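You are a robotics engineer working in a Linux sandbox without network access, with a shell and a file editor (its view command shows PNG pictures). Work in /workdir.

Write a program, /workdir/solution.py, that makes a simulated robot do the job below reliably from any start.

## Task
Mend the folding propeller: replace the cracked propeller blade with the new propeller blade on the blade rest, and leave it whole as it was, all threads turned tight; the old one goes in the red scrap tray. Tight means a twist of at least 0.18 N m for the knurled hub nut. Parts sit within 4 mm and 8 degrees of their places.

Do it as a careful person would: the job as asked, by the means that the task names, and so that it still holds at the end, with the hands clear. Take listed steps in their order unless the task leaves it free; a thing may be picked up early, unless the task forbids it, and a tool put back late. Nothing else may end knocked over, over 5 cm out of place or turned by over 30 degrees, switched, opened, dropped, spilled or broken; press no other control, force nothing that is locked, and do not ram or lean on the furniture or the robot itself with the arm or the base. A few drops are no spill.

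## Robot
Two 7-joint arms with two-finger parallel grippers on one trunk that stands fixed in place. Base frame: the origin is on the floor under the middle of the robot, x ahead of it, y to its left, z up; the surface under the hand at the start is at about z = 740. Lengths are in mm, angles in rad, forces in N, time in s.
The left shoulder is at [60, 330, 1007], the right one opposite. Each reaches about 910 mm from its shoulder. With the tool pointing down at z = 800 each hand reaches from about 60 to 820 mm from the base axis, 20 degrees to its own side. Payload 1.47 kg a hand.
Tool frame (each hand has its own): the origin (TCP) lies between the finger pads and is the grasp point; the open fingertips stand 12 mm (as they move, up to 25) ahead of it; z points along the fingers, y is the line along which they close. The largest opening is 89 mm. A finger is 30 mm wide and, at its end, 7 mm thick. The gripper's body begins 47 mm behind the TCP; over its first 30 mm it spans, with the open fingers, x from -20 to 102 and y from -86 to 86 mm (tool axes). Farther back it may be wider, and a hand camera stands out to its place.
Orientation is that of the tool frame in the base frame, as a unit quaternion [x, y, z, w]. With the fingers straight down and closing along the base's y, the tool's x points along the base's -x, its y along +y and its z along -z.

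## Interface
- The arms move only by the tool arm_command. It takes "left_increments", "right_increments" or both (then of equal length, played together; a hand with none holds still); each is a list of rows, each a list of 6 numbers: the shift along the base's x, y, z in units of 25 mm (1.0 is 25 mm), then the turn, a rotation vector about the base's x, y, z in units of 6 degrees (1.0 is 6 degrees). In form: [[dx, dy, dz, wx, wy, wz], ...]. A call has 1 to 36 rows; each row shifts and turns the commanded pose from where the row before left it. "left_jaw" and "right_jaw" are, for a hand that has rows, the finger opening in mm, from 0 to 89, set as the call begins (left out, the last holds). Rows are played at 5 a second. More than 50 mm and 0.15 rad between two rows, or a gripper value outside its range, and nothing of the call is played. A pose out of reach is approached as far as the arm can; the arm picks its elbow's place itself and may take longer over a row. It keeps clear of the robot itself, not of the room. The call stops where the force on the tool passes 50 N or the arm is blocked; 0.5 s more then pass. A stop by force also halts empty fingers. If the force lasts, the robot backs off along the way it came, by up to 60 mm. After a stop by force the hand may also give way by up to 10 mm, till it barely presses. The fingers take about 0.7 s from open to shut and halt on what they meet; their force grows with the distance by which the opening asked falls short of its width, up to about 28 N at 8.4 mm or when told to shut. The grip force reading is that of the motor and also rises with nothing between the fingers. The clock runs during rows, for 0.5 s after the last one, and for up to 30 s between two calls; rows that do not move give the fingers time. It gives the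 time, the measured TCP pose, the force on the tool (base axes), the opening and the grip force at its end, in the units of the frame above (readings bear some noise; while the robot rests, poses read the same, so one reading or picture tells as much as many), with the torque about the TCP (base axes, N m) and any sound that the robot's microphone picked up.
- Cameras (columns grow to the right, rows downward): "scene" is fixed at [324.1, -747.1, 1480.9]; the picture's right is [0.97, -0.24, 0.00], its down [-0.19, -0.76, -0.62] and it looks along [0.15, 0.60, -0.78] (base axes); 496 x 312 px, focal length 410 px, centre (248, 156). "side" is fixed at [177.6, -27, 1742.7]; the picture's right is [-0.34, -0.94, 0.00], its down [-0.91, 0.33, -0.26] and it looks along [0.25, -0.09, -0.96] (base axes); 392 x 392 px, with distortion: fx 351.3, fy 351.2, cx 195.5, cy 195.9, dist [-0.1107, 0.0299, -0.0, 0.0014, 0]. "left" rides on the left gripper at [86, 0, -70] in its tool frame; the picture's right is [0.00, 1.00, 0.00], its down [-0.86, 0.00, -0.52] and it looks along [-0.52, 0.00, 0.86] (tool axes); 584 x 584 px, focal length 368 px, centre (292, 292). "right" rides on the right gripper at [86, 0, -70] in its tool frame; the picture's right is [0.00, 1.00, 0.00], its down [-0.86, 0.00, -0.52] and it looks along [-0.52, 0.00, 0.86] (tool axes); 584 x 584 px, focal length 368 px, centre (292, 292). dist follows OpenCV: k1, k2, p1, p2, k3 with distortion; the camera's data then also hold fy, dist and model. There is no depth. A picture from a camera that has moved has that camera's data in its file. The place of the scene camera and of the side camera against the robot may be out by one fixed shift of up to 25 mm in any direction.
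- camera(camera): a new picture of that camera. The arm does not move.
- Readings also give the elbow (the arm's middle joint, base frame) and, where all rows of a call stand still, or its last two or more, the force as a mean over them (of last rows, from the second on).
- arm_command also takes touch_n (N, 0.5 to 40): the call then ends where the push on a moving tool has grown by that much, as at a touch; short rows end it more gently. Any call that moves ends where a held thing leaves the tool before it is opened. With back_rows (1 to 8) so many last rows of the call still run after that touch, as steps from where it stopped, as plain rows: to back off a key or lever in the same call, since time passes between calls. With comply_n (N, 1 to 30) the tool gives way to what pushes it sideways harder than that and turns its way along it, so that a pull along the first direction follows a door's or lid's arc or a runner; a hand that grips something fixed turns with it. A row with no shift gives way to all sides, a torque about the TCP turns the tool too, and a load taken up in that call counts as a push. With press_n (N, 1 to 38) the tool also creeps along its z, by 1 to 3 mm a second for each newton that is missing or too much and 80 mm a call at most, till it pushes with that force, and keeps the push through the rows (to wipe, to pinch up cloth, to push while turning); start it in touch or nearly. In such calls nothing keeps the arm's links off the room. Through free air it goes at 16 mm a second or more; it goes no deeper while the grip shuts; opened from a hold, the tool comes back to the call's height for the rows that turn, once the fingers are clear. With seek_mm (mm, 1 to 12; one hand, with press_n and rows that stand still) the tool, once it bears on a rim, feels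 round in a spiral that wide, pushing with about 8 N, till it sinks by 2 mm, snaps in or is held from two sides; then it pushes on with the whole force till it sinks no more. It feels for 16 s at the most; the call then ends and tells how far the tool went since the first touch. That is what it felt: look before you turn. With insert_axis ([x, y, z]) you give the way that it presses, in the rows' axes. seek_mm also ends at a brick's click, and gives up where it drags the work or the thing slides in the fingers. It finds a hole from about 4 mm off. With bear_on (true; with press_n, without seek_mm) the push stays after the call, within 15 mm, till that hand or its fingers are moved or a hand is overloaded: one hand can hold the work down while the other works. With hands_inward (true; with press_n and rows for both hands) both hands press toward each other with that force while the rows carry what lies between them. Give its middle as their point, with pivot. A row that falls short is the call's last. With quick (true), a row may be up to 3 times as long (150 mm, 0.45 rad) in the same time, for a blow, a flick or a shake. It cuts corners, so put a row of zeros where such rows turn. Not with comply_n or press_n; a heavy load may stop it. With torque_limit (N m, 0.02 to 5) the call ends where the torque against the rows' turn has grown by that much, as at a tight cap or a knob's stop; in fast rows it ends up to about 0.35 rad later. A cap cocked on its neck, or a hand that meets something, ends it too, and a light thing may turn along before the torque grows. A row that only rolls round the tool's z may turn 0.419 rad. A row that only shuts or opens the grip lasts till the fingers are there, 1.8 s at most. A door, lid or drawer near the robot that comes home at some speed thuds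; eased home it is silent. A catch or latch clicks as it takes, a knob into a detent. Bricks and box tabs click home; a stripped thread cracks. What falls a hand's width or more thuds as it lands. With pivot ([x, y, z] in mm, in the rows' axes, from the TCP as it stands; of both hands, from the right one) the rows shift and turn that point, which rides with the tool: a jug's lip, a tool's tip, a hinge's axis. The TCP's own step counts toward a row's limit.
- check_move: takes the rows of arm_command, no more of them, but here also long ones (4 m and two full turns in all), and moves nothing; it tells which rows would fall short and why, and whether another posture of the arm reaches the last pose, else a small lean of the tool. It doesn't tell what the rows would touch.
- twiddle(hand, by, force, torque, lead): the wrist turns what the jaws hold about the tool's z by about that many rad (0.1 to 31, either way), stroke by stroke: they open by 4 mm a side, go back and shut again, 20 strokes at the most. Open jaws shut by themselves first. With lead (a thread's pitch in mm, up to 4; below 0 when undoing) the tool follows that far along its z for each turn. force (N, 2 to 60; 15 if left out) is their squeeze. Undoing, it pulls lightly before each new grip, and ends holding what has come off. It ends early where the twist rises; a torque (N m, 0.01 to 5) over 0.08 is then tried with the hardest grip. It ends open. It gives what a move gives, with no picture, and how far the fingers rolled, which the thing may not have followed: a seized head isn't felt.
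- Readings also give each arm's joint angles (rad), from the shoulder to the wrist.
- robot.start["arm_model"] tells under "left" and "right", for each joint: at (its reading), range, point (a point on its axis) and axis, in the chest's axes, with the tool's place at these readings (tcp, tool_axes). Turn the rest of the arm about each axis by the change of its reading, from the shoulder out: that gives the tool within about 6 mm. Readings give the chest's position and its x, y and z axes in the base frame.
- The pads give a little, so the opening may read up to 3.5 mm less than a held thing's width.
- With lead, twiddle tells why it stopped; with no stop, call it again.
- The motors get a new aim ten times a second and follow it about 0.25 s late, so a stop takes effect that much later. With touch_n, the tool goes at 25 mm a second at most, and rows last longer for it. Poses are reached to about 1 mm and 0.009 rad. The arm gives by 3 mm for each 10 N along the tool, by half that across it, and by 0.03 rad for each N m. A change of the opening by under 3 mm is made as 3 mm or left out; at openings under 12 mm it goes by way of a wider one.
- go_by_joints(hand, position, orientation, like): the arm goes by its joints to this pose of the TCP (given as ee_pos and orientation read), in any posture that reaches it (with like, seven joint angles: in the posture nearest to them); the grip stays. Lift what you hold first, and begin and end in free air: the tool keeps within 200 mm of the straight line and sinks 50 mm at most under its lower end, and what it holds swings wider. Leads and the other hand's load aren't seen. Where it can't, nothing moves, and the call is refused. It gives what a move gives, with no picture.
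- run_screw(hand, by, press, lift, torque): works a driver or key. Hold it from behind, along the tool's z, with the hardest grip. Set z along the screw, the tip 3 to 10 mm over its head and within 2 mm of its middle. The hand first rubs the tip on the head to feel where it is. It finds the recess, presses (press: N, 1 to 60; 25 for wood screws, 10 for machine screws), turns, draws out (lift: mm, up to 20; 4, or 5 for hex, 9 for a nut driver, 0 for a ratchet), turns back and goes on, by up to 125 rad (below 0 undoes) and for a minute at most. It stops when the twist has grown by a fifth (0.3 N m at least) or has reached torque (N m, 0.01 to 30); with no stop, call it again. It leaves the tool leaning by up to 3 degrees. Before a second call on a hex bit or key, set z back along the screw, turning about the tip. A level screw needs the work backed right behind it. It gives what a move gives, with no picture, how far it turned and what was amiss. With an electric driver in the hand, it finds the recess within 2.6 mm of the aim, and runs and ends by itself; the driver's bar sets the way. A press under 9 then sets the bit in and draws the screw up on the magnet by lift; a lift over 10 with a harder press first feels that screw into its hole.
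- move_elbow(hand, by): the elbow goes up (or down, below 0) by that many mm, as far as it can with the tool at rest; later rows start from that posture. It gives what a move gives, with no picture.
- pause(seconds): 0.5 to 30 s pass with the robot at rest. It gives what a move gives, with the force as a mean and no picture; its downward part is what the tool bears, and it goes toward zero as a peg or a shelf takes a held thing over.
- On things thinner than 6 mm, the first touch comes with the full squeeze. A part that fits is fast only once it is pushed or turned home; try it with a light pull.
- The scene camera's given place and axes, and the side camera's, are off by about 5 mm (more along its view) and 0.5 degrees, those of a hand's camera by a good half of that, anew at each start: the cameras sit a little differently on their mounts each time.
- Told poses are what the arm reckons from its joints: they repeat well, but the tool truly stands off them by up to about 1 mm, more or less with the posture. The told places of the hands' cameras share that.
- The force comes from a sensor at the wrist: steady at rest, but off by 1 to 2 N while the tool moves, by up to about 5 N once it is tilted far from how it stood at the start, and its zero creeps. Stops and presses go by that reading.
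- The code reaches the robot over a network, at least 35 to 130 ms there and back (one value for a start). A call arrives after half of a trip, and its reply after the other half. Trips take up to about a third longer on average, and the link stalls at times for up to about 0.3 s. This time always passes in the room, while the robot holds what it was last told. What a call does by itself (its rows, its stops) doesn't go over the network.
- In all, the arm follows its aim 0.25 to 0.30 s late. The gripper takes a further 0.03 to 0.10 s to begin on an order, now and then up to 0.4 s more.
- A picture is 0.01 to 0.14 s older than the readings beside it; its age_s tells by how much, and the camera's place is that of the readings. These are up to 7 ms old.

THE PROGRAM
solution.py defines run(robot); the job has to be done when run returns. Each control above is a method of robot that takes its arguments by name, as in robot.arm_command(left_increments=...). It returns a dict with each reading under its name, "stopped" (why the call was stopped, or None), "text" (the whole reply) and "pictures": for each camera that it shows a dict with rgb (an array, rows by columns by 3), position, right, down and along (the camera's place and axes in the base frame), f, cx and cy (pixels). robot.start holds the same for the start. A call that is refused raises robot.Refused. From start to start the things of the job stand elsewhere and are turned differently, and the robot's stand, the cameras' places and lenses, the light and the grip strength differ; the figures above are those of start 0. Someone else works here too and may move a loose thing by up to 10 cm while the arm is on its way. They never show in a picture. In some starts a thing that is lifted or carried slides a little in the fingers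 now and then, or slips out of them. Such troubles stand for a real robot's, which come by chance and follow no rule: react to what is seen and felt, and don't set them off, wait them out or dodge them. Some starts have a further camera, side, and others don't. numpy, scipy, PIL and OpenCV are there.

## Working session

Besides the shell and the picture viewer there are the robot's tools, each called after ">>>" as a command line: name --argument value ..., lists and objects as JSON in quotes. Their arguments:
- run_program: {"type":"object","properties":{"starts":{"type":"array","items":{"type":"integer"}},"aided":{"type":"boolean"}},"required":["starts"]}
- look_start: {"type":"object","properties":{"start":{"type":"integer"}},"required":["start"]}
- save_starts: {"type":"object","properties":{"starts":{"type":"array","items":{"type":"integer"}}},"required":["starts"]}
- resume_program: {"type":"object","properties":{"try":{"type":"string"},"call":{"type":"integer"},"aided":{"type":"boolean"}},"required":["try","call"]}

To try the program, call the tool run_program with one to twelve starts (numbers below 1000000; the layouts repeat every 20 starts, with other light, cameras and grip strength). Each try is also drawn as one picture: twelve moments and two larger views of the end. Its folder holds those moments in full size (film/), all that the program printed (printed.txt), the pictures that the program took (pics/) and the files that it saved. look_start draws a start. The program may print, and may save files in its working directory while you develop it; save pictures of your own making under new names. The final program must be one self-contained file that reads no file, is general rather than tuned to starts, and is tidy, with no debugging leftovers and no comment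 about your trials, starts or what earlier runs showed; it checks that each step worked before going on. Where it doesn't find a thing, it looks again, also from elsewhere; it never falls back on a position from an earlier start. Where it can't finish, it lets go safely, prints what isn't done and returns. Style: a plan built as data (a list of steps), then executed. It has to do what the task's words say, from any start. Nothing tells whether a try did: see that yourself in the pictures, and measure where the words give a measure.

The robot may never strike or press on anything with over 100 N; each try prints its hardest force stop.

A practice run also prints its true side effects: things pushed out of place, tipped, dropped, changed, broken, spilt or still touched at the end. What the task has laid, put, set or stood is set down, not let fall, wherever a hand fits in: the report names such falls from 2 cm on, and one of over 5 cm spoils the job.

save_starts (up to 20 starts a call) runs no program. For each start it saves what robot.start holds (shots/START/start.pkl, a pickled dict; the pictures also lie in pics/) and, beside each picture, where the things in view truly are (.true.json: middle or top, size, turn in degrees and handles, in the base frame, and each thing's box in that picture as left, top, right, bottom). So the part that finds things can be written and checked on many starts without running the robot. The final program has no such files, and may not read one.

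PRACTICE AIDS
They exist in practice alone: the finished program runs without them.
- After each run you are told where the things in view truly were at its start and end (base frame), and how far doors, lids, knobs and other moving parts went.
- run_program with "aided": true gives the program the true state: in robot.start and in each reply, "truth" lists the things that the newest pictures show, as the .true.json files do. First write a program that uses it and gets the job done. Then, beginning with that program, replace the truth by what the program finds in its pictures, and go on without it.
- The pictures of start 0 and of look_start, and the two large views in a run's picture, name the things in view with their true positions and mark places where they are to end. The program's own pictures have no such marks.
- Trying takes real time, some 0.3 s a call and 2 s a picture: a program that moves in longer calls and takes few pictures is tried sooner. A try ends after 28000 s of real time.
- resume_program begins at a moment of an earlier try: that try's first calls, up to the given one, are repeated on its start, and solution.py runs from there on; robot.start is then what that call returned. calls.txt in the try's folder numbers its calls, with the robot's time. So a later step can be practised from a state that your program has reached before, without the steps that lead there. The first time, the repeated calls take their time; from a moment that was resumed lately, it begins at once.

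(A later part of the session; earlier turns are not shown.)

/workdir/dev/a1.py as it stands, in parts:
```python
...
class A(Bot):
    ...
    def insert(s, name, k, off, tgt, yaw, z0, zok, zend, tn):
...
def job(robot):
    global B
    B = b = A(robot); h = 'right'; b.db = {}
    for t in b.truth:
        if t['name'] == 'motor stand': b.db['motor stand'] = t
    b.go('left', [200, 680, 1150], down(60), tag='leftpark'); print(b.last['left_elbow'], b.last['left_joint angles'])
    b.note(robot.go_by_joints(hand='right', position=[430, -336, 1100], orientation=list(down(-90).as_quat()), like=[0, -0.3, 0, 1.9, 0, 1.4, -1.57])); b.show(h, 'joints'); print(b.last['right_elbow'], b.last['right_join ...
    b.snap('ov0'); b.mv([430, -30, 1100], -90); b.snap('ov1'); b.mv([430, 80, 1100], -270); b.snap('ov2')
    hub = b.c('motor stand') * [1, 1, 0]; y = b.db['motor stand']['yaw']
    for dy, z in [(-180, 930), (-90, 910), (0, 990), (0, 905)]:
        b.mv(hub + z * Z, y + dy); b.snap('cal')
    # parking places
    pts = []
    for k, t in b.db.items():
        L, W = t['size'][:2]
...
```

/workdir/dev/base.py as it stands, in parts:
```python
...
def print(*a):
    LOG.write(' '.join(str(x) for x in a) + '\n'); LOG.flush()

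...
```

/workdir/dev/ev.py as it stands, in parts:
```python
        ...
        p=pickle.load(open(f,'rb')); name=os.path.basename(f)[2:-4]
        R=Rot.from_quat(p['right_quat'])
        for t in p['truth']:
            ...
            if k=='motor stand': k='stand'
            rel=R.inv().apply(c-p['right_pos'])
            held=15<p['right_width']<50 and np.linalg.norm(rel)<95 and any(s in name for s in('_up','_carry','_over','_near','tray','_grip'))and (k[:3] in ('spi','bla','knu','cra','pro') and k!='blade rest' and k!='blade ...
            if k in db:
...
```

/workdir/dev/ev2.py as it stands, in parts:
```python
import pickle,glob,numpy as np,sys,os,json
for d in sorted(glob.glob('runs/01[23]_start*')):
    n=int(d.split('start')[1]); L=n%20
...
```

View /tmp/m.png

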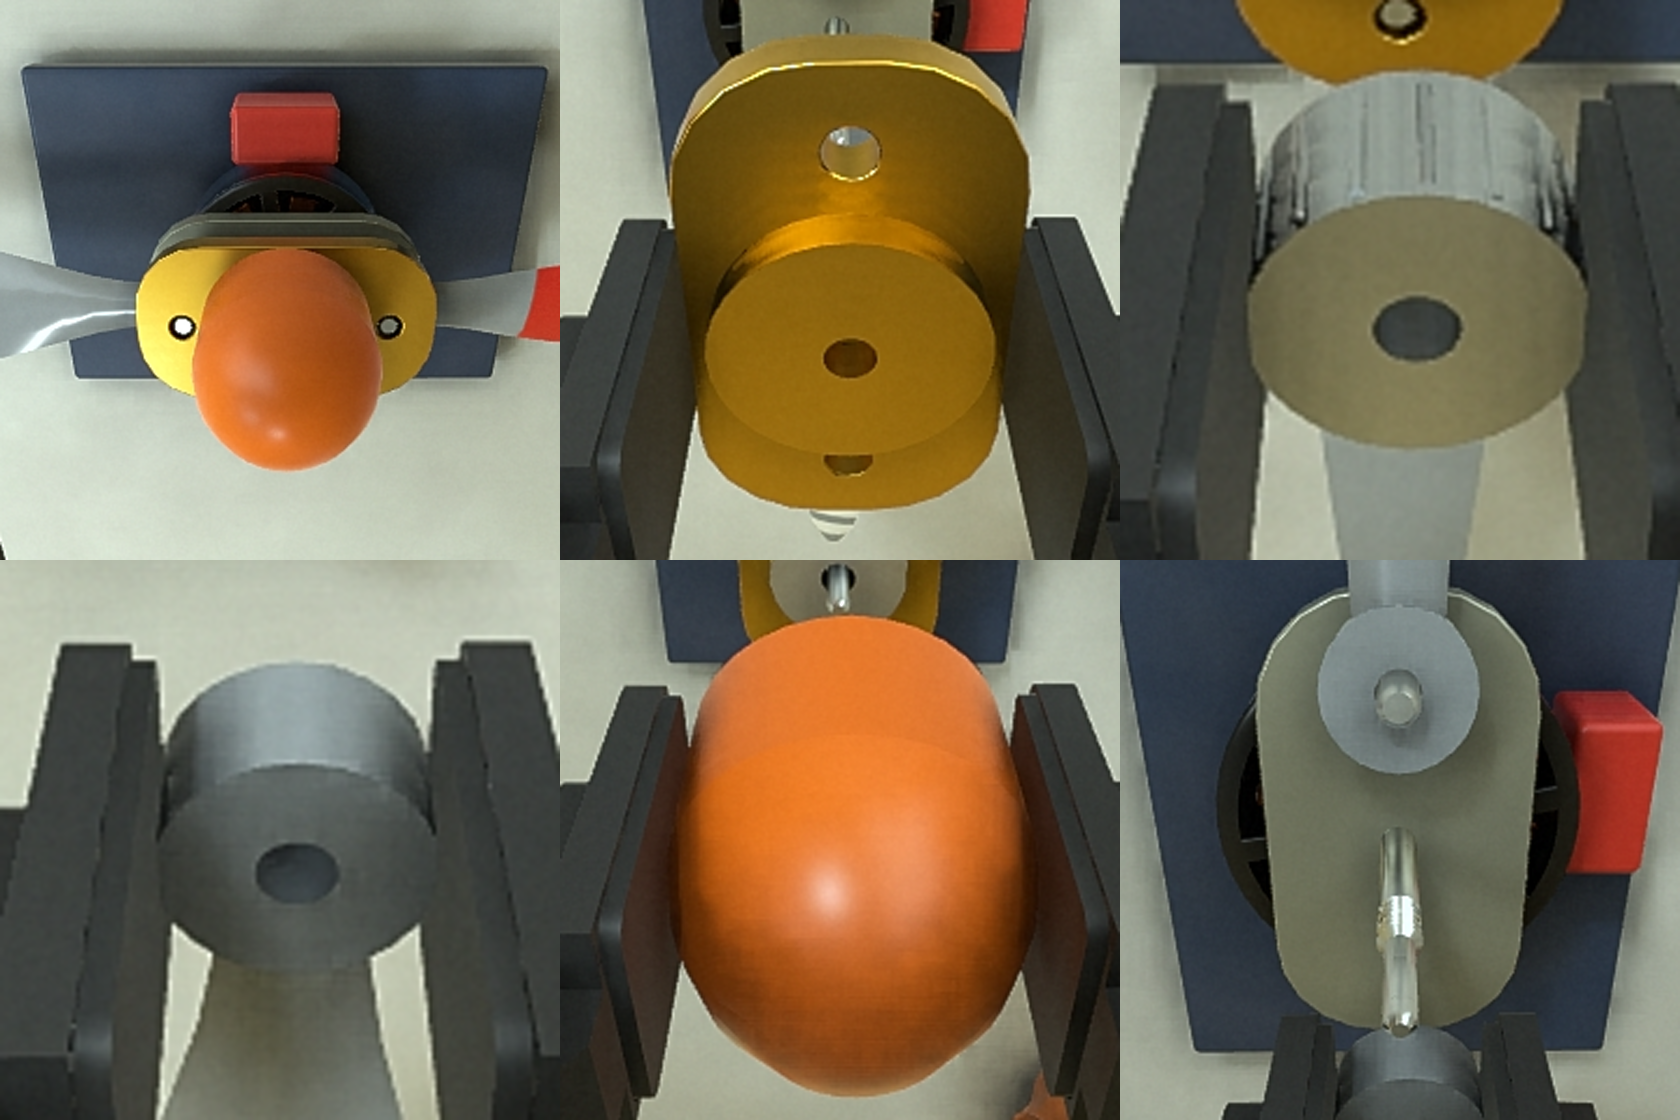

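```bash
cd /workdir; cat > dev/v0.py <<'EOF'
import numpy as np, cv2, pickle, glob, os
from scipy.spatial.transform import Rotation as Rot
from scipy.ndimage import map_coordinates

class View:
    def __init__(s, p, tcp, quat, width):
        s.rgb = np.asarray(p['rgb']); s.f = p['f']; s.c0 = np.array([p['cx'], p['cy']]) - 0.5
        s.A0 = np.array([p['right'], p['down'], p['along']], float); s.E0 = np.array(p['position'], float)
        U, _, Vt = np.linalg.svd(s.A0); s.A0 = U @ Vt
        s.tcp, s.R, s.width = np.array(tcp, float), Rot.from_quat(quat), width
        L = cv2.GaussianBlur(np.log(s.rgb.astype(np.float32) + 25), (0, 0), 0.8)
        s.gx = cv2.Sobel(L, cv2.CV_32F, 1, 0, scale=1 / 8); s.gy = cv2.Sobel(L, cv2.CV_32F, 0, 1, scale=1 / 8)
    def cam(s, m):
        return Rot.from_rotvec(np.radians(m[3:])).as_matrix() @ s.A0, s.E0 + s.R.apply(m[:3])
    def project(s, P, m):
        A, E = s.cam(m); q = (P - E) @ A.T
        return s.f * q[:, :2] / np.maximum(q[:, 2:], 1) + s.c0
    def free(s, P, m):
        uv = s.project(P, m); h, w = s.rgb.shape[:2]
        ok = (uv[:, 0] > 4) & (uv[:, 0] < w - 5) & (uv[:, 1] > 4) & (uv[:, 1] < h - 22)
        E = s.R.inv().apply(s.cam(m)[1] - s.tcp); D = s.R.inv().apply(P - s.tcp) - E
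        tip = np.interp(s.width, [44, 60, 89], [26, 23, 14])
        t = np.minimum(1, np.minimum((E[0] + 15) / np.maximum(-D[:, 0], 1e-6), (tip - E[2]) / np.maximum(D[:, 2], 1e-6)))
        Q = E + t[:, None] * D
        return ok & ~((Q[:, 0] < 16.5) & (np.abs(Q[:, 1]) > s.width / 2 - 1))
    def across(s, uv, n, offs):
        xy = (uv[:, None] + offs[None, :, None] * n[:, None]).astype(np.float32)
        gx, gy = (cv2.remap(g, xy[..., 0], xy[..., 1], cv2.INTER_LINEAR) for g in (s.gx, s.gy))
        nx, ny = n[:, 0, None, None], n[:, 1, None, None]
        return np.maximum(np.linalg.norm(gx * nx + gy * ny, axis=2) - 0.7 * np.linalg.norm(gy * nx - gx * ny, axis=2), 0)

def load(f):
    p = pickle.load(open(f, 'rb')); v = View(p, p['right_pos'], p['right_quat'], p['right_width']); v.truth = p.get('truth'); v.name = f; v.p = p
    return v
def get(d, name):
    return load(sorted(glob.glob(f'{d}/v_*_{name}.pkl'))[0])
RUNS = sorted(glob.glob('runs/01[23]_start*'))
def true(v, name):
    return [t for t in v.truth if t['name'] == name and 'centre' in t]

def resample(P, n):
    P = np.asarray(P, float); s = np.r_[0, np.cumsum(np.linalg.norm(np.diff(P, axis=0), axis=1))]
    at = lambda q: np.stack([np.interp(q, s, c) for c in P.T], 1)
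    q = (np.arange(n) + 0.5) / n * s[-1]; T = at(q + 0.4) - at(q - 0.4)
    return at(q), T / np.linalg.norm(T, axis=1, keepdims=True)
def ring(x, hx, hy, r, z, n):
    a = np.radians(np.r_[np.arange(0.01, 360, 2.5), 0.01]); c, s_ = np.cos(a), np.sin(a)
    return resample(np.c_[x + r * c + np.sign(c) * (hx - r), r * s_ + np.sign(s_) * (hy - r), np.full(len(a), z)], n)
def hidden(P, E, solids):
    out = np.zeros(len(P), bool)
    for x, hx, hy, r, z0, z1 in solids:
        for k in (0.1, 0.5, 1):
            lo = np.maximum(z0, P[:, 2]); z = lo + k * (z1 - lo)
            Q = P + ((z - P[:, 2]) / (E[2] - P[:, 2]))[:, None] * (E - P)
            d = np.maximum(np.abs(Q[:, :2] - [x, 0]) - [hx - r, hy - r], 0)
            out |= (z1 > P[:, 2] + 0.5) & (np.hypot(*d.T) < r - 0.15)
    return out
def rot(x): return Rot.from_euler('ZYX', x[3:6], degrees=True)

def fit(jobs, x0, sigma, reach=(8, 5, 3, 2, 2, 1.5), want=False):
    """jobs: (view, fn) with fn(x, view)-> P, T, vis in base frame, mount"""
    x = np.array(x0, float); sigma = np.array(sigma, float); free = np.flatnonzero(sigma > 0)
    for r in reach:
        H = np.diag(1 / sigma[free] ** 2); g = H @ (np.array(x0) - x)[free]; info = []
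        for v, fn in jobs:
            P, T, vis, m = fn(x, v); vis = vis & v.free(P, m)
            if vis.sum() < 3: info.append(None); continue
            uv = v.project(P[vis], m); t = v.project(P[vis] + 0.2 * T[vis], m) - uv
            n = np.c_[t[:, 1], -t[:, 0]] / np.linalg.norm(t, axis=1, keepdims=True)
            offs = np.arange(-r - 0.5, r + 0.51, 0.5); G = v.across(uv, n, offs)
            S = G / (G + 0.03); peak = (G[:, 1:-1] >= G[:, :-2]) & (G[:, 1:-1] > G[:, 2:])
            sc = S[:, 1:-1] * peak * np.exp(-0.5 * (offs[1:-1] / r) ** 2); k = sc.argmax(1) + 1; i = np.arange(len(k))
            wide = v.across(uv + offs[k][:, None] * n, n, np.array([-1., 0, 1]))
            a, b, c = wide.T; d = offs[k] + np.clip(0.5 * (a - c) / np.minimum(a - 2 * b + c, -1e-6), -0.5, 0.5)
            w = (sc.max(1) > 0) * S[i, k] ** 2 / (1 + (d / (0.5 * r)) ** 2)
            J = []
            for j in free:
                y = x.copy(); y[j] += 0.02; P2, _, _, m2 = fn(y, v)
                J.append(((v.project(P2[vis], m2) - uv) * n).sum(1) / 0.02)
            J = np.array(J).T.reshape(len(d), -1); s2 = 1 / max(0.6, 0.3 * r) ** 2
            H += s2 * J.T @ (w[:, None] * J); g += s2 * J.T @ (w * d); info.append((uv, n, d, w, vis))
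        x[free] += np.linalg.solve(H, g)
    return (x, info, H) if want else x

def draw(v, info, crop=None, S=560):
    uv, n, d, w, vis = info
    if crop is None:
        c = (uv.min(0) + uv.max(0)) / 2; r = (uv.max(0) - uv.min(0)).max() / 2 + 12
    else: c, r = np.array(crop[:2]), crop[2]
    k = S / (2 * r); M = np.array([[k, 0, -k * (c[0] - r)], [0, k, -k * (c[1] - r)]])
    im = cv2.warpAffine(v.rgb[..., ::-1], M, (S, S), flags=cv2.INTER_CUBIC)
    for p, ww in zip(uv, w):
        cv2.circle(im, tuple(int(round(a)) for a in (M[:, :2] @ p + M[:, 2])), 1, (0, 255, 0) if ww > 0.2 else (255, 0, 255), -1)
    cv2.putText(im, v.name[9:-4], (2, 14), 0, 0.45, (0, 255, 255), 1)
    return im
def sheet(T, n, out='/tmp/m.png'):
    T = list(T)
    while len(T) % n: T.append(T[0] * 0)
    cv2.imwrite(out, np.vstack([np.hstack(T[i:i + n]) for i in range(0, len(T), n)]))
def cat(*a): return [np.concatenate(x) for x in zip(*a)]
EOF
cat > dev/c1.py <<'EOF'
import sys; sys.path.insert(0,'dev')
from v0 import *
np.set_printoptions(precision=2,suppress=True,linewidth=200)
# x: pose6, mount6, dims
def stand(E,D):
    hx,hy,ztop,zbot,chx,chy,cr,pin,hr=D
    solids=[(0,hx,hy,2,zbot,ztop),(0,30,30,30,12,50),(0,36,22,18,52,58),(0,36,22,18,70,78),(0,22,22,22,78,105),(0,18,18,18,105,118),(0,10,10,10,118,125)]
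    Pt,Tt=ring(0,hx,hy,2,ztop,100); Pb,Tb=ring(0,hx,hy,2,zbot,100)
    N=np.c_[Tt[:,1],-Tt[:,0]]; facing=((E-Pt)[:,:2]*N).sum(1)>0
    base=(np.where(facing[:,None],Pb,Pt),Tt)
    P,T=cat(base,ring(0,chx,chy,cr,78,60),ring(pin,hr,hr,hr,78,12),ring(-pin,hr,hr,hr,78,12))
    return P,T,~hidden(P,E,solids)
def fn(x,v):
    R=rot(x); m=x[6:12]; E=R.inv().apply(v.cam(m)[1]-x[:3]); P,T,vis=stand(E,x[12:])
    return R.apply(P)+x[:3],R.apply(T),vis,m
D0=[80,55,12,0,36,22,18,26.5,3.3]
res={};ims=[]
for d in RUNS:
    V=[load(f) for f in sorted(glob.glob(d+'/v_*_cal.pkl'))]; t=true(V[2],'motor stand')[0]
    x0=np.r_[t['centre'][:2],740,t['yaw'],0,0,np.zeros(6),D0]
    x=fit([(v,fn) for v in V],x0,[5,5,0,3,0,0,3,3,3,.5,.5,.5]+[0]*9,(12,8,5,3,2))
    x,info,H=fit([(v,fn) for v in V],x,[5,5,0,3,0,0,3,3,3,.5,.5,.5]+[1,1,2,2,1,1,3,0.5,.5],(3,2,2,1.5,1.5),True)
    print(d[-7:],(x-x0)[[0,1,3]],x[6:12],x[12:]); res[d]=x
    if len(ims)<8: ims+=[draw(v,i,S=450) for v,i in zip(V,info)]
print(np.mean(list(res.values()),0)[6:],np.std(list(res.values()),0)[6:]); sheet(ims,4)
EOF
time python dev/c1.py
```

```text
start21 [ 0.51  0.44 -0.39] [ 1.3   2.84 -1.88 -0.29 -0.18  0.16] [79.36 54.53 15.15  0.15 37.4  22.31 18.43 26.95  2.99]
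start22 [-0.12  0.19  0.75] [-3.92 -1.93  4.77 -0.18 -0.22  0.03] [80.03 54.93 12.99  0.77 38.2  22.16 18.2  27.12  3.5 ]
start26 [-0.89  1.46 -0.34] [ 0.96  1.68 -4.08  0.07 -0.09 -0.49] [80.   54.99 12.87  1.27 38.37 22.23 18.37 27.16  3.55]
start29 [ 0.72  0.58 -0.4 ] [-0.39 -0.26 -0.44 -0.3   0.16 -0.3 ] [79.25 54.41 17.05 -5.39 36.81 22.89 18.56 26.76  3.27]
start23 [-0.25 -1.33 -0.73] [-0.7   1.35 -2.93 -0.28  0.34 -0.03] [80.03 55.08 12.47  1.02 38.37 22.12 17.92 27.13  3.53]
start24 [ 0.88  0.78 -0.81] [-0.72 -1.46 -2.24 -0.01 -0.11 -0.12] [79.77 54.83 13.4   1.28 37.85 22.12 17.07 27.19  3.53]
start25 [-1.75 -1.12 -0.27] [-5.52 -0.61  1.73  0.29  0.11 -0.21] [80.01 54.91 12.37  8.01 37.38 22.18 17.08 26.48  3.01]
start27 [-1.17 -0.01 -1.19] [-0.73  0.41 -3.45 -0.18  0.26 -0.53] [79.87 54.91 13.36  1.3  38.3  22.12 17.64 27.15  3.57]
start28 [-0.46  0.58  0.28] [ 2.41 -0.41 -1.67  0.43  0.13  0.01] [79.37 54.47 15.06  7.18 37.56 22.44 18.25 26.87  3.55]
start30 [-0.94 -0.49  0.55] [-0.94 -3.43 -3.61 -0.53 -0.17  0.04] [79.29 54.59 16.04 -5.13 37.16 22.62 19.06 26.4   3.42]
start31 [-0.16 -0.17  0.  ] [ 1.59 -0.27 -4.01 -0.81  0.19 -0.08] [80.68 54.98 10.2  -4.16 36.67 22.16 18.16 26.39  2.88]
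start32 [ 1.61 -0.89 -0.53] [ 0.91 -0.63 -1.11  0.13  0.02  0.08] [79.71 54.73 12.84  1.8  38.53 22.18 18.56 27.23  3.51]
start33 [-0.14 -0.84  0.24] [ 1.39 -2.74 -2.88  0.37 -0.31 -0.45] [79.98 54.76 13.11  8.54 38.05 22.42 18.19 26.51  2.81]
start34 [ 0.69 -1.09  0.51] [-3.9   1.68  1.24  0.11  0.3   0.09] [80.34 55.2  12.96  2.86 36.51 22.37 15.14 26.86  3.11]
start36 [ 1.16 -0.14  0.34] [ 2.48  1.17 -5.63 -0.12  0.03  0.09] [79.34 54.62 12.55 -5.18 38.32 22.   18.68 26.98  3.46]
start38 [ 0.16 -1.57  0.45] [ 2.82 -1.58 -3.86 -0.07  0.13  0.36] [79.56 54.75 13.09  0.28 38.62 22.21 18.57 27.11  3.54]
[-0.18 -0.26 -1.88 -0.09  0.04 -0.08 79.79 54.79 13.47  0.91 37.76 22.28 17.99 26.89  3.33] [2.38 1.67 2.56 0.31 0.19 0.24 0.39 0.22 1.58 4.28 0.67 0.22 0.9  0.29 0.26]
real	0m13.209s
user	0m12.397s
sys	0m0.364s
```

View /tmp/m.png

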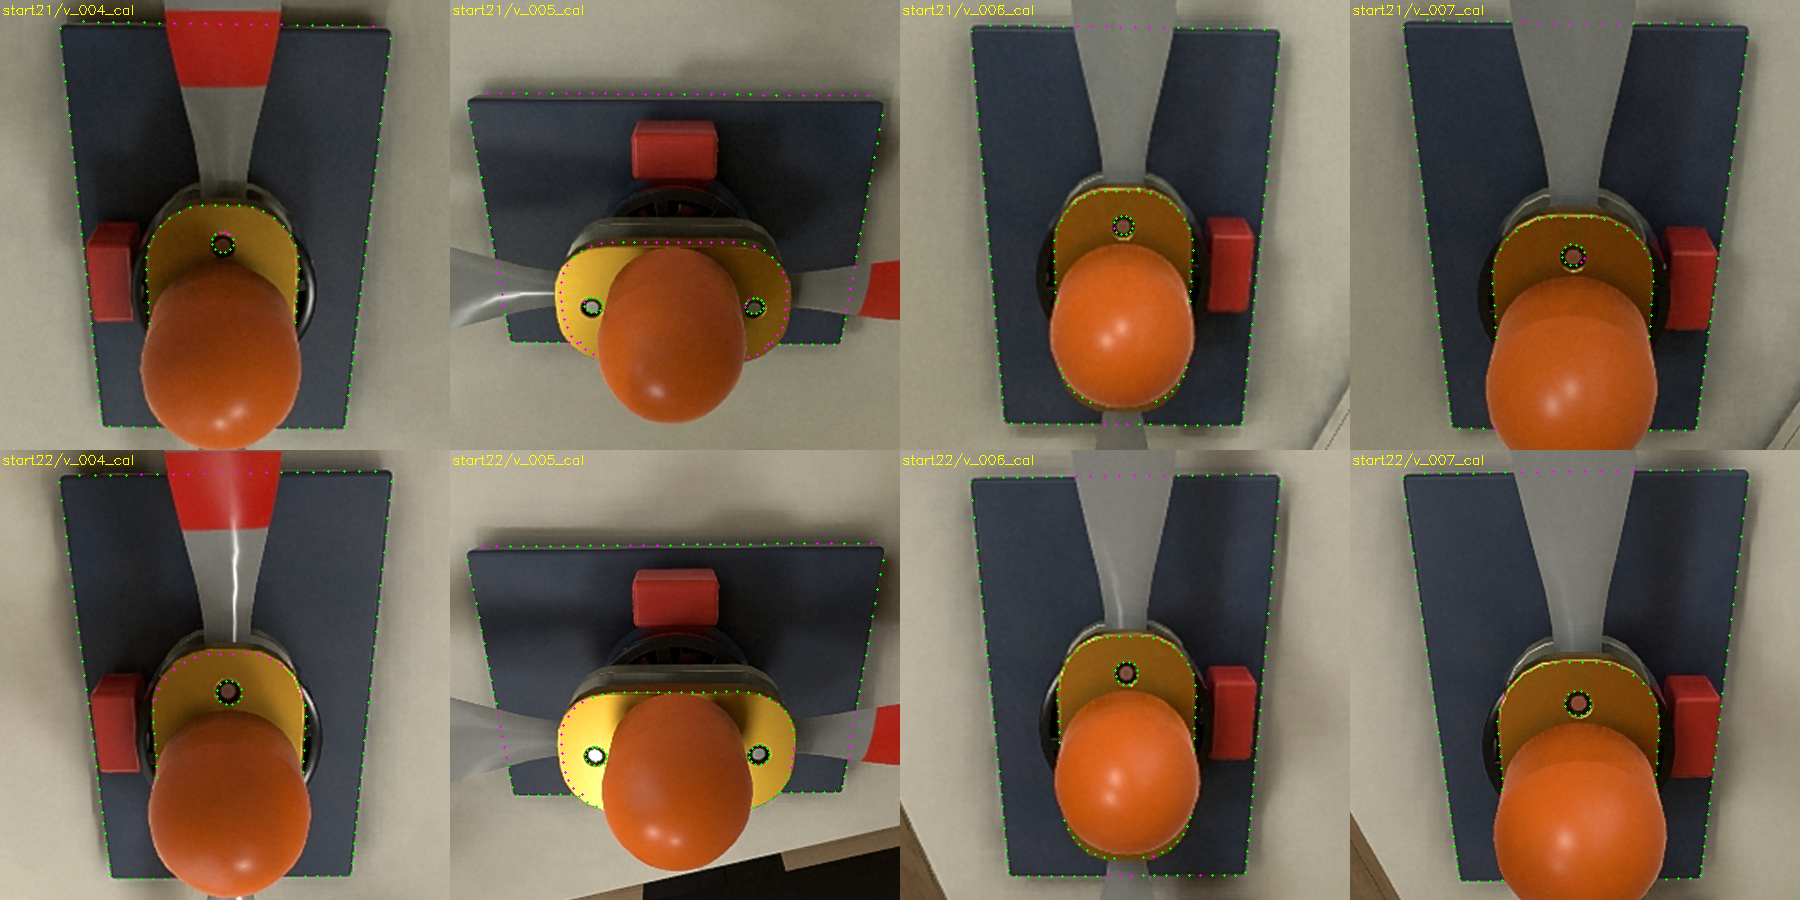

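```bash
cd /workdir; sed -i 's/L = cv2.GaussianBlur(np.log(s.rgb.astype(np.float32) + 25), (0, 0), 0.8)/L = cv2.GaussianBlur(s.rgb.astype(np.float32) \/ 130, (0, 0), 0.8)/' dev/v0.py
cat > dev/c1.py <<'EOF'
import sys; sys.path.insert(0,'dev')
from v0 import *
np.set_printoptions(precision=2,suppress=True,linewidth=200)
def stand(E,D):
    hx,hy,ztop,chx,chy,cr,pin,hr=D
    solids=[(0,30,30,30,12,50),(0,39,22,18,52,58),(0,39,22,18,70,78),(0,22,22,22,78,105),(0,18,18,18,105,118),(0,10,10,10,118,125)]
    Pt,Tt=ring(0,hx,hy,2,ztop,100)
    N=np.c_[Tt[:,1],-Tt[:,0]]; facing=((E-Pt)[:,:2]*N).sum(1)>0
    P,T=cat((Pt,Tt),ring(0,chx,chy,cr,78,60),ring(pin,hr,hr,hr,78,12),ring(-pin,hr,hr,hr,78,12))
    vis=~hidden(P,E,solids); vis[:100]&=~facing
    return P,T,vis
def fn(x,v):
    R=rot(x); m=x[6:12]; E=R.inv().apply(v.cam(m)[1]-x[:3]); P,T,vis=stand(E,x[12:])
    return R.apply(P)+x[:3],R.apply(T),vis,m
D0=[80,55,12,38.5,22,18,27,3.5]
res={};ims=[]
for d in RUNS:
    V=[load(f) for f in sorted(glob.glob(d+'/v_*_cal.pkl'))]; t=true(V[2],'motor stand')[0]
    x0=np.r_[t['centre'][:2],740,t['yaw'],0,0,np.zeros(6),D0]
    x=fit([(v,fn) for v in V],x0,[5,5,0,3,0,0,3,3,3,.5,.5,.5]+[0]*8,(14,12,8,8,5,3,2))
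    x[6:12]*=1
    x,info,H=fit([(v,fn) for v in V],x,[5,5,0,3,0,0,3,3,3,.5,.5,.5]+[1,1,2,1,1,3,0.5,.5],(3,2,2,1.5,1.5),True)
    print(d[-7:],(x-x0)[[0,1,3]],x[6:12],x[12:],[round(float(np.sqrt((i[3]*i[2]**2).sum()/i[3].sum())),2) for i in info]); res[d]=x
    if len(ims)<8: ims+=[draw(v,i,S=450) for v,i in zip(V,info)]
print(np.mean(list(res.values()),0)[6:],np.std(list(res.values()),0)[6:]); sheet(ims,4); print(np.sqrt(np.diag(np.linalg.inv(H))))
pickle.dump(res,open('/tmp/cal.pkl','wb'))
EOF
time python dev/c1.py
```

```text
start21 [ 0.37  0.8  -0.13] [ 2.12  2.52 -0.94 -0.21 -0.29  0.38] [79.88 54.83 12.99 38.95 22.13 18.53 27.02  3.51] [0.23, 0.3, 0.24, 0.24]
start22 [-0.11  0.24  1.16] [-3.34 -2.19  4.06 -0.08 -0.38  0.43] [80.02 54.94 13.76 39.21 22.2  18.56 27.23  3.57] [0.37, 0.34, 0.26, 0.32]
start26 [-0.92  1.48 -0.43] [ 1.55  1.8  -4.84  0.17 -0.04 -0.58] [80.07 55.04 13.49 39.26 22.31 19.   27.19  3.57] [0.21, 0.33, 0.23, 0.26]
start29 [0.67 1.   0.19] [ 1.21 -1.07  2.13 -0.07 -0.11  0.2 ] [79.6  54.63 14.2  39.32 22.33 19.05 27.14  3.57] [0.28, 0.36, 0.27, 0.22]
start23 [-0.28 -1.28 -0.7 ] [-0.55  1.34 -3.43 -0.26  0.34  0.  ] [80.23 55.17 12.51 39.07 22.17 18.68 27.09  3.55] [0.22, 0.32, 0.24, 0.24]
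start24 [ 0.87  0.8  -0.93] [-0.78 -1.31 -2.47 -0.   -0.05 -0.24] [79.73 54.78 13.81 39.15 22.18 18.91 27.11  3.55] [0.27, 0.32, 0.27, 0.29]
start25 [-1.72 -1.04  0.02] [-5.67 -1.12  0.74  0.29 -0.06  0.04] [79.72 54.79 13.99 39.06 22.22 18.67 27.06  3.52] [0.22, 0.3, 0.26, 0.32]
start27 [-1.18 -0.   -1.69] [-0.92  1.11 -3.59 -0.22  0.52 -0.98] [79.85 54.88 13.48 39.04 22.16 18.81 27.08  3.58] [0.22, 0.35, 0.26, 0.3]
start28 [-0.38  0.59  0.47] [ 2.4  -0.69 -1.52  0.4   0.03  0.17] [79.7  54.66 14.23 39.01 22.38 19.03 26.98  3.56] [0.36, 0.34, 0.24, 0.26]
start30 [-0.9   0.04  0.34] [ 0.93 -2.87 -1.79 -0.32  0.   -0.12] [79.97 54.98 12.78 39.33 22.23 18.98 27.22  3.56] [0.26, 0.38, 0.3, 0.32]
start31 [-0.33 -0.05 -0.16] [ 6.37 -0.17 -4.67 -0.12  0.25 -0.27] [79.68 54.74 13.24 39.1  22.17 18.74 27.18  3.53] [0.23, 0.34, 0.27, 0.26]
start32 [ 1.57 -0.75 -0.43] [ 1.32 -0.73 -1.72  0.21 -0.01  0.14] [79.81 54.79 13.4  39.16 22.19 18.75 27.2   3.51] [0.25, 0.37, 0.24, 0.23]
start33 [-0.1  -0.77  0.12] [ 1.22 -2.5  -2.67  0.41 -0.24 -0.57] [79.62 54.65 14.08 39.25 22.2  18.59 27.22  3.59] [0.36, 0.32, 0.33, 0.29]
start34 [ 0.68 -1.11  0.53] [-5.84  1.67  1.6  -0.17  0.3   0.09] [80.34 55.13 12.62 39.16 22.16 18.55 27.14  3.55] [0.25, 0.33, 0.18, 0.21]
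start36 [1.09 0.14 0.15] [ 3.57  1.38 -7.05  0.02  0.12 -0.11] [79.77 54.82 13.14 39.02 22.14 18.8  27.05  3.53] [0.21, 0.38, 0.26, 0.26]
start38 [ 0.13 -1.49  0.68] [ 3.03 -1.9  -4.4  -0.03  0.03  0.55] [79.97 54.91 12.99 39.09 22.22 18.81 27.07  3.56] [0.3, 0.32, 0.23, 0.23]
[ 0.41 -0.3  -1.91  0.    0.03 -0.05 79.87 54.86 13.42 39.14 22.21 18.78 27.12  3.55] [3.13 1.66 2.82 0.22 0.23 0.39 0.21 0.16 0.54 0.11 0.07 0.17 0.08 0.02]
[0.03 0.04 0.47 0.68 0.75 0.7  0.1  0.24 0.4  0.27 0.17 0.45 0.2  0.11 0.27 0.15 0.05]
real	0m11.921s
user	0m11.590s
sys	0m0.195s
```

```bash
cd /workdir; cat > dev/c2.py <<'EOF'
import sys; sys.path.insert(0,'dev')
exec(open('dev/c1.py').read().split('D0=')[0])
D0=[80,55,13.5,39,22,18.6,27,3.5]
res={};ims=[]
for d in RUNS:
    V=[load(f) for f in sorted(glob.glob(d+'/v_*_cal.pkl'))]; t=true(V[2],'motor stand')[0]
    x0=np.r_[t['centre'][:2],740,t['yaw'],0,0,np.zeros(6),D0]
    x=fit([(v,fn) for v in V],x0,[5,5,0,3,0,0,3,3,3,.4,.4,.4]+[0]*8,(14,12,8,8,5,3,2))
    V+=[get(d,'ov0'),get(d,'ov1'),get(d,'ov2')]
    x,info,H=fit([(v,fn) for v in V],x,[5,5,0,3,0,0,3,3,3,.4,.4,.4]+[0,0,2,0,0,0,0,0],(5,3,2,2,1.5,1.5),True)
    print(d[-7:],(x-x0)[[0,1,3]],x[6:12],x[14],[round(float(np.sqrt((i[3]*i[2]**2).sum()/(i[3].sum()+1e-9))),2) for i in info if i]); res[d]=x
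print(np.mean(list(res.values()),0)[6:],np.std(list(res.values()),0)[6:]); print(np.sqrt(np.diag(np.linalg.inv(H))))
pickle.dump(res,open('/tmp/cal.pkl','wb'))
EOF
time python dev/c2.py
```

```text
start21 [ 0.38  0.79 -0.36] [ 2.02  2.99 -1.07 -0.25 -0.14  0.2 ] 12.538194772490616 [0.24, 0.27, 0.29, 0.27, 0.34, 0.32]
start22 [-0.13  0.2   0.6 ] [-4.26 -1.29  4.99 -0.2  -0.07 -0.03] 12.772293451362101 [0.33, 0.38, 0.27, 0.37, 0.24, 0.21]
start26 [-0.91  1.48 -0.05] [ 0.84  1.31 -3.79  0.11 -0.21 -0.26] 12.751064366395472 [0.25, 0.36, 0.25, 0.31, 0.28, 0.48]
start29 [0.67 1.03 0.09] [ 0.11 -0.96  2.51 -0.31 -0.07  0.12] 12.183425957563847 [0.36, 0.37, 0.34, 0.32, 0.35, 0.39]
start23 [-0.28 -1.28 -0.52] [-0.8   0.93 -2.76 -0.24  0.21  0.15] 12.666303494302804 [0.22, 0.36, 0.26, 0.23, 0.22, 0.29]
start24 [ 0.86  0.8  -0.37] [-1.34 -1.81 -2.59 -0.15 -0.26  0.26] 12.823768567501585 [0.29, 0.35, 0.33, 0.3, 0.31, 0.36]
start25 [-1.73 -1.04 -0.31] [-6.27 -0.59  0.75  0.13  0.12 -0.24] 12.97733155935226 [0.24, 0.29, 0.3, 0.34, 0.29, 0.4]
start27 [-1.17 -0.   -0.28] [-1.15 -1.12 -3.43 -0.25 -0.24  0.22] 12.94474931903901 [0.25, 0.38, 0.3, 0.32, 0.25, 0.63]
start28 [-0.39  0.61  0.37] [ 1.73 -0.44 -1.32  0.25  0.11  0.1 ] 12.81831352259334 [0.36, 0.39, 0.33, 0.37, 0.31, 0.39]
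start30 [-0.9   0.05  0.25] [ 0.06 -2.72 -0.97 -0.43  0.05 -0.2 ] 11.882437518452772 [0.26, 0.41, 0.31, 0.36, 0.18, 0.44]
start31 [-0.37 -0.01 -0.21] [ 6.02 -0.03 -4.64 -0.19  0.29 -0.29] 12.213672210538489 [0.26, 0.39, 0.32, 0.3, 0.37, 0.42]
start32 [ 1.56 -0.75 -0.57] [ 0.47 -0.4  -1.43  0.03  0.09  0.04] 12.16402258916177 [0.26, 0.37, 0.28, 0.28, 0.38, 0.33]
start33 [-0.13 -0.75  0.56] [-0.13 -3.14 -2.04  0.14 -0.46 -0.19] 11.836038645921965 [0.33, 0.37, 0.38, 0.35, 0.34, 0.4]
start34 [ 0.7  -1.18  0.52] [-6.43  1.48  2.58 -0.2   0.25  0.06] 12.38963600511948 [0.24, 0.35, 0.24, 0.25, 0.27, 0.32]
start36 [1.11 0.11 0.05] [ 3.9   1.78 -7.3   0.1   0.22 -0.13] 12.844852119927978 [0.26, 0.39, 0.33, 0.31, 0.44, 0.28]
start38 [ 0.14 -1.52 -0.14] [ 2.28 -0.5  -4.42 -0.24  0.47 -0.14] 12.208504240459417 [0.35, 0.34, 0.27, 0.26, 0.37, 0.55]
[-0.19 -0.28 -1.56 -0.11  0.02 -0.02 80.   55.   12.5  39.   22.   18.6  27.    3.5 ] [3.23 1.6  3.   0.19 0.24 0.18 0.   0.   0.36 0.   0.   0.   0.   0.  ]
[0.03 0.04 0.05 0.13 0.12 0.15 0.02 0.03 0.03 0.18]
real	0m14.015s
user	0m13.661s
sys	0m0.217s
```

```bash
cd /workdir; cat > dev/c3.py <<'EOF'
import sys; sys.path.insert(0,'dev')
from v0 import *
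np.set_printoptions(precision=2,suppress=True,linewidth=200)
cal=pickle.load(open('/tmp/cal.pkl','rb'))
ZS=np.array([0,9,18,24,30,35,39,42.5,45,46.5])
def lathe(E,z,r,n=24):
    rho=np.hypot(*E[:2]); phi=np.arctan2(E[1],E[0])
    from scipy.interpolate import PchipInterpolator
    f=PchipInterpolator(z,r**2); zz=np.linspace(z[0]+1,z[-1]-.01,n); rr=np.sqrt(np.maximum(f(zz),1e-4)); dr=f(zz,1)/(2*rr)
    c=(rr-dr*(zz-E[2]))/rho; ok=np.abs(c)<1; a=np.arccos(np.clip(c,-1,1)); out=[]
    for sg in (1,-1):
        b=phi+sg*a; P=np.c_[rr*np.cos(b),rr*np.sin(b),zz]; N=np.c_[np.cos(b),np.sin(b),-dr]; T=np.cross(N,P-E)
        out.append((P,T/np.linalg.norm(T,axis=1,keepdims=True),ok))
    return cat(*out)
def cap(E,D):
    P,T=ring(0,D[0],D[0],D[0],0,40); vis=((E-P)[:,:2]*P[:,:2]).sum(1)>0
    return cat((P,T,vis),lathe(E,ZS,np.array(D),90))
def mk(shape,m,pose=None):
    def fn(x,v):
        p=x[:6] if pose is None else pose; D=x[6:]
        R=rot(p); E=R.inv().apply(v.cam(m)[1]-p[:3]); P,T,vis=shape(E,D)
        return R.apply(P)+p[:3],R.apply(T),vis,m
    return fn
if __name__=='__main__':
    D0=np.array([22,22,22,21.5,19.8,17.4,14.6,11.2,7.5,3.7]); jobs=[]
    for d in RUNS[:8]:
        c=cal[d]; pose=np.r_[c[:2],818,c[3],0,0]
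        for f in sorted(glob.glob(d+'/v_*_cal.pkl'))+glob.glob(d+'/v_*_cap_lo.pkl')+glob.glob(d+'/v_*_cap_at.pkl'): jobs.append((load(f),mk(cap,c[6:12],pose)))
    x,info,H=fit(jobs,np.r_[np.zeros(6),D0],[0]*6+[1]*10,(8,5,4,3,3,2,2,2),True); print(x[6:])
    sheet([draw(v,i,S=450) for (v,_),i in list(zip(jobs,info))[:8]],4)
EOF
time python dev/c3.py
```

```text
[21.78 22.22 22.07 22.02 20.98 18.69 16.3  12.71  9.73  3.71]
real	0m4.559s
user	0m4.030s
sys	0m0.539s
```

View /tmp/m.png

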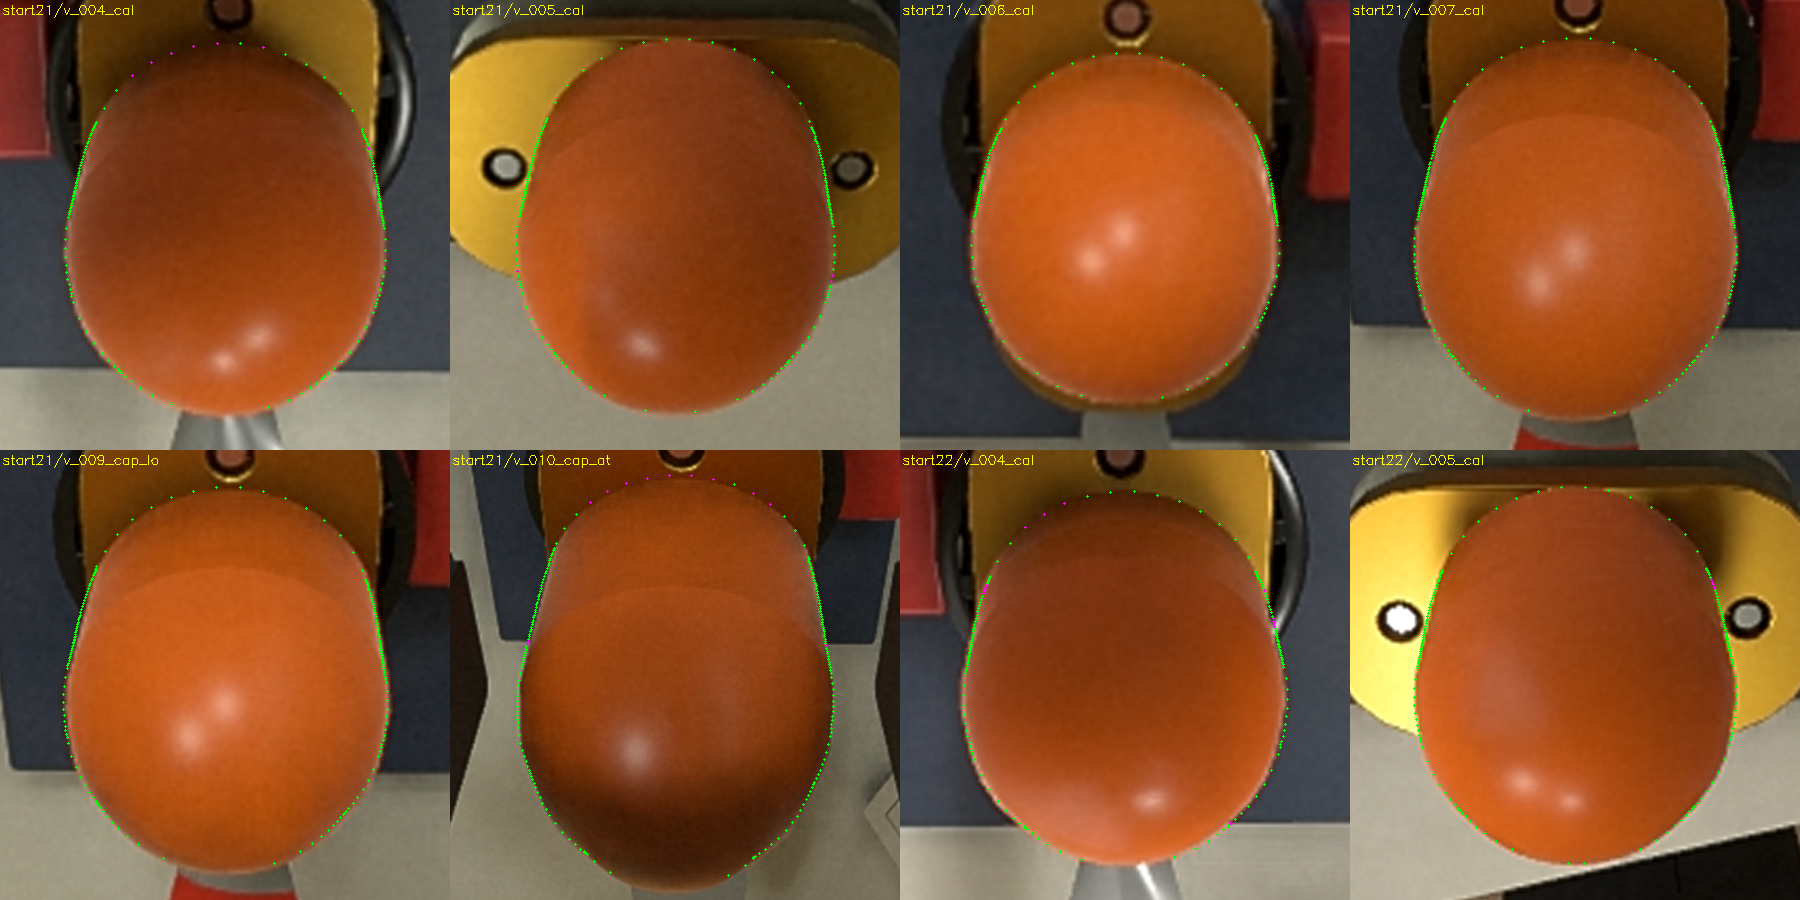

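```bash
cd /workdir; cat > dev/c4.py <<'EOF'
import sys; sys.path.insert(0,'dev')
from c3 import *
def U(a): return np.array([np.cos(np.radians(a)), np.sin(np.radians(a)), 0])
def disc(E,D):
    r,z0,z1,hr=D
    P,T=cat(ring(0,r,r,r,z1,40),ring(0,r,r,r,z0,40),ring(0,hr,hr,hr,z1,16))
    vis=np.ones(len(P),bool); vis[40:80]=((E-P[40:80])[:,:2]*P[40:80,:2]).sum(1)>0
    return P,T,vis
def clamp(E,D):
    hx,hy,cr,z0,z1,br,z2,hr,cr2=D
    P,T=cat(ring(0,hx,hy,cr,z1,60),ring(0,hx,hy,cr,z0,60),ring(0,br,br,br,z2,36),ring(27,hr,hr,hr,z1,12),ring(-27,hr,hr,hr,z1,12),ring(0,cr2,cr2,cr2,z2,12))
    return P,T,~hidden(P,E,[(0,hx,hy,cr,z0,z1),(0,br,br,br,z1,z2)])
def hub(E,D):
    hx,hy,cr,z1=D
    P,T=ring(0,hx,hy,cr,z1,60)
    return P,T,~hidden(P,E,[(-27,11,11,11,0,12),(-60,30,8,8,3,9)])
ims=[]
def go(shape,D0,names,posef,sig=1,runs=RUNS,reach=(5,4,3,2,2,2)):
    jobs=[]
    for d in runs:
        c=cal[d]
        for n in names:
            for f in glob.glob(d+f'/v_*_{n}.pkl'): jobs.append((load(f),mk(shape,c[6:12],posef(c))))
    x,info,H=fit(jobs,np.r_[np.zeros(6),D0],[0]*6+[sig]*len(D0),reach,True); print(names,x[6:])
    ims.extend([draw(v,i,S=450) for (v,_),i in list(zip(jobs,info))[:2]]); return x[6:]
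if __name__=='__main__':
    go(disc,[13,0,15,3.3],['nut_hi','nut_at'],lambda c:np.r_[c[:2],824,c[3],0,0])
    go(clamp,[39,22,18.6,0,8,18,14,3.5,3.3],['clamp_hi','clamp_lo','clamp_at'],lambda c:np.r_[c[:2],810,c[3],0,0])
    go(disc,[11,0,12,2.9],['new_near','new_over','old_lo'],lambda c:np.r_[c[:2]-27*U(c[3])[:2],798,c[3],0,0])
    go(hub,[39,22,18.6,0],['new_near','new_over'],lambda c:np.r_[c[:2],798,c[3],0,0])
    sheet(ims,4)
EOF
time python dev/c4.py
```

```text
['nut_hi', 'nut_at'] [13.02  0.79 15.61  3.26]
['clamp_hi', 'clamp_lo', 'clamp_at'] [38.92 22.07 18.48  1.62  8.22 18.4  14.71  3.46  3.18]
['new_near', 'new_over', 'old_lo'] [11.1  11.09 12.95  3.36]
['new_near', 'new_over'] [39.43 22.11 19.21  0.22]
real	0m6.461s
user	0m5.835s
sys	0m0.645s
```

View /tmp/m.png

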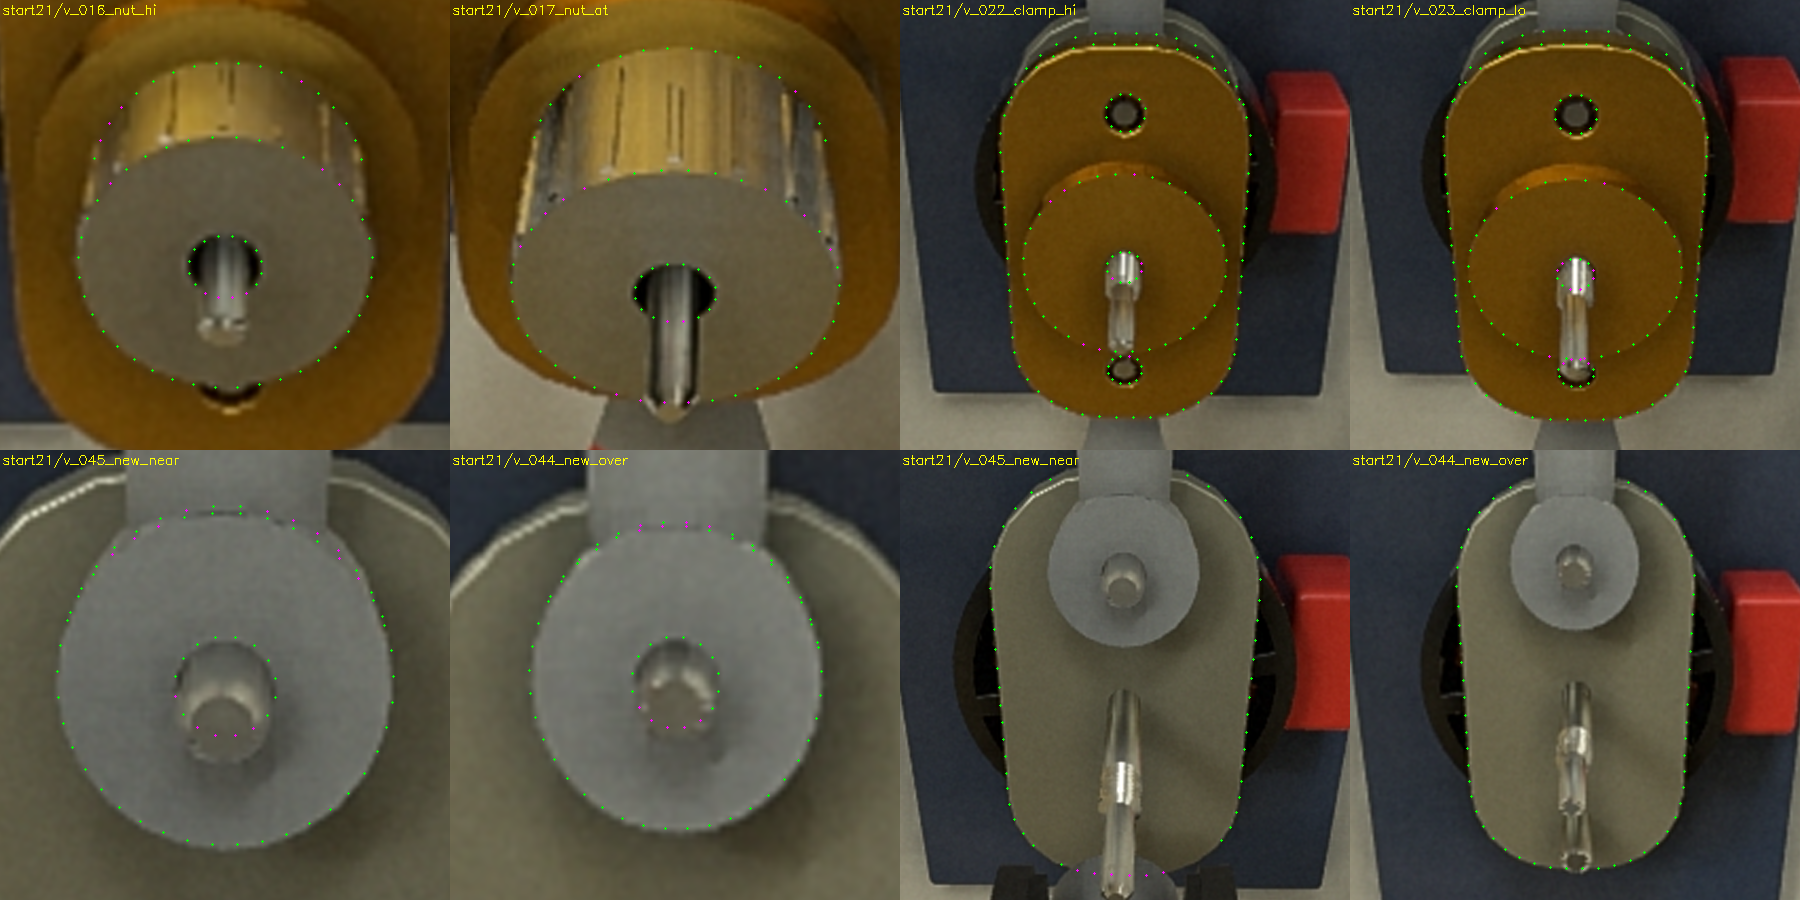

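```bash
cd /workdir; cat > dev/c5.py <<'EOF'
import sys; sys.path.insert(0,'dev')
from c4 import *
def ortho(v,m,pose,xs,ys,z):
    X,Y=np.meshgrid(xs,ys); P=rot(pose).apply(np.c_[X.ravel(),Y.ravel(),np.full(X.size,z)])+pose[:3]
    uv=v.project(P,m).reshape(*X.shape,2).astype(np.float32)
    return cv2.remap(v.rgb[...,::-1],uv[...,0],uv[...,1],cv2.INTER_CUBIC)
T=[]
for d,n,sg in [(RUNS[5],'v_005_cal',-1),(RUNS[5],'v_002_ov1',-1),(RUNS[5],'v_004_cal',-1),(RUNS[5],'v_006_cal',1)]:
    c=cal[d]; pose=np.r_[c[:2]+sg*27*U(c[3])[:2],798,c[3]+90-90*sg,0,0]
    im=ortho(load(d+'/'+n+'.pkl'),c[6:12],pose,np.arange(-15,185,1/8),np.arange(22,-22,-1/8),6)
    for x in range(0,181,10): cv2.line(im,((x+15)*8,0),((x+15)*8,15),(0,255,255)); cv2.putText(im,str(x),((x+15)*8,28),0,.4,(0,255,255))
    for y in range(-20,21,5): im[(22-y)*8,::8]=(255,255,0)
    T.append(im)
cv2.imwrite('/tmp/m.png',np.vstack(T))
EOF
python dev/c5.py
```

```text
(no output)
```

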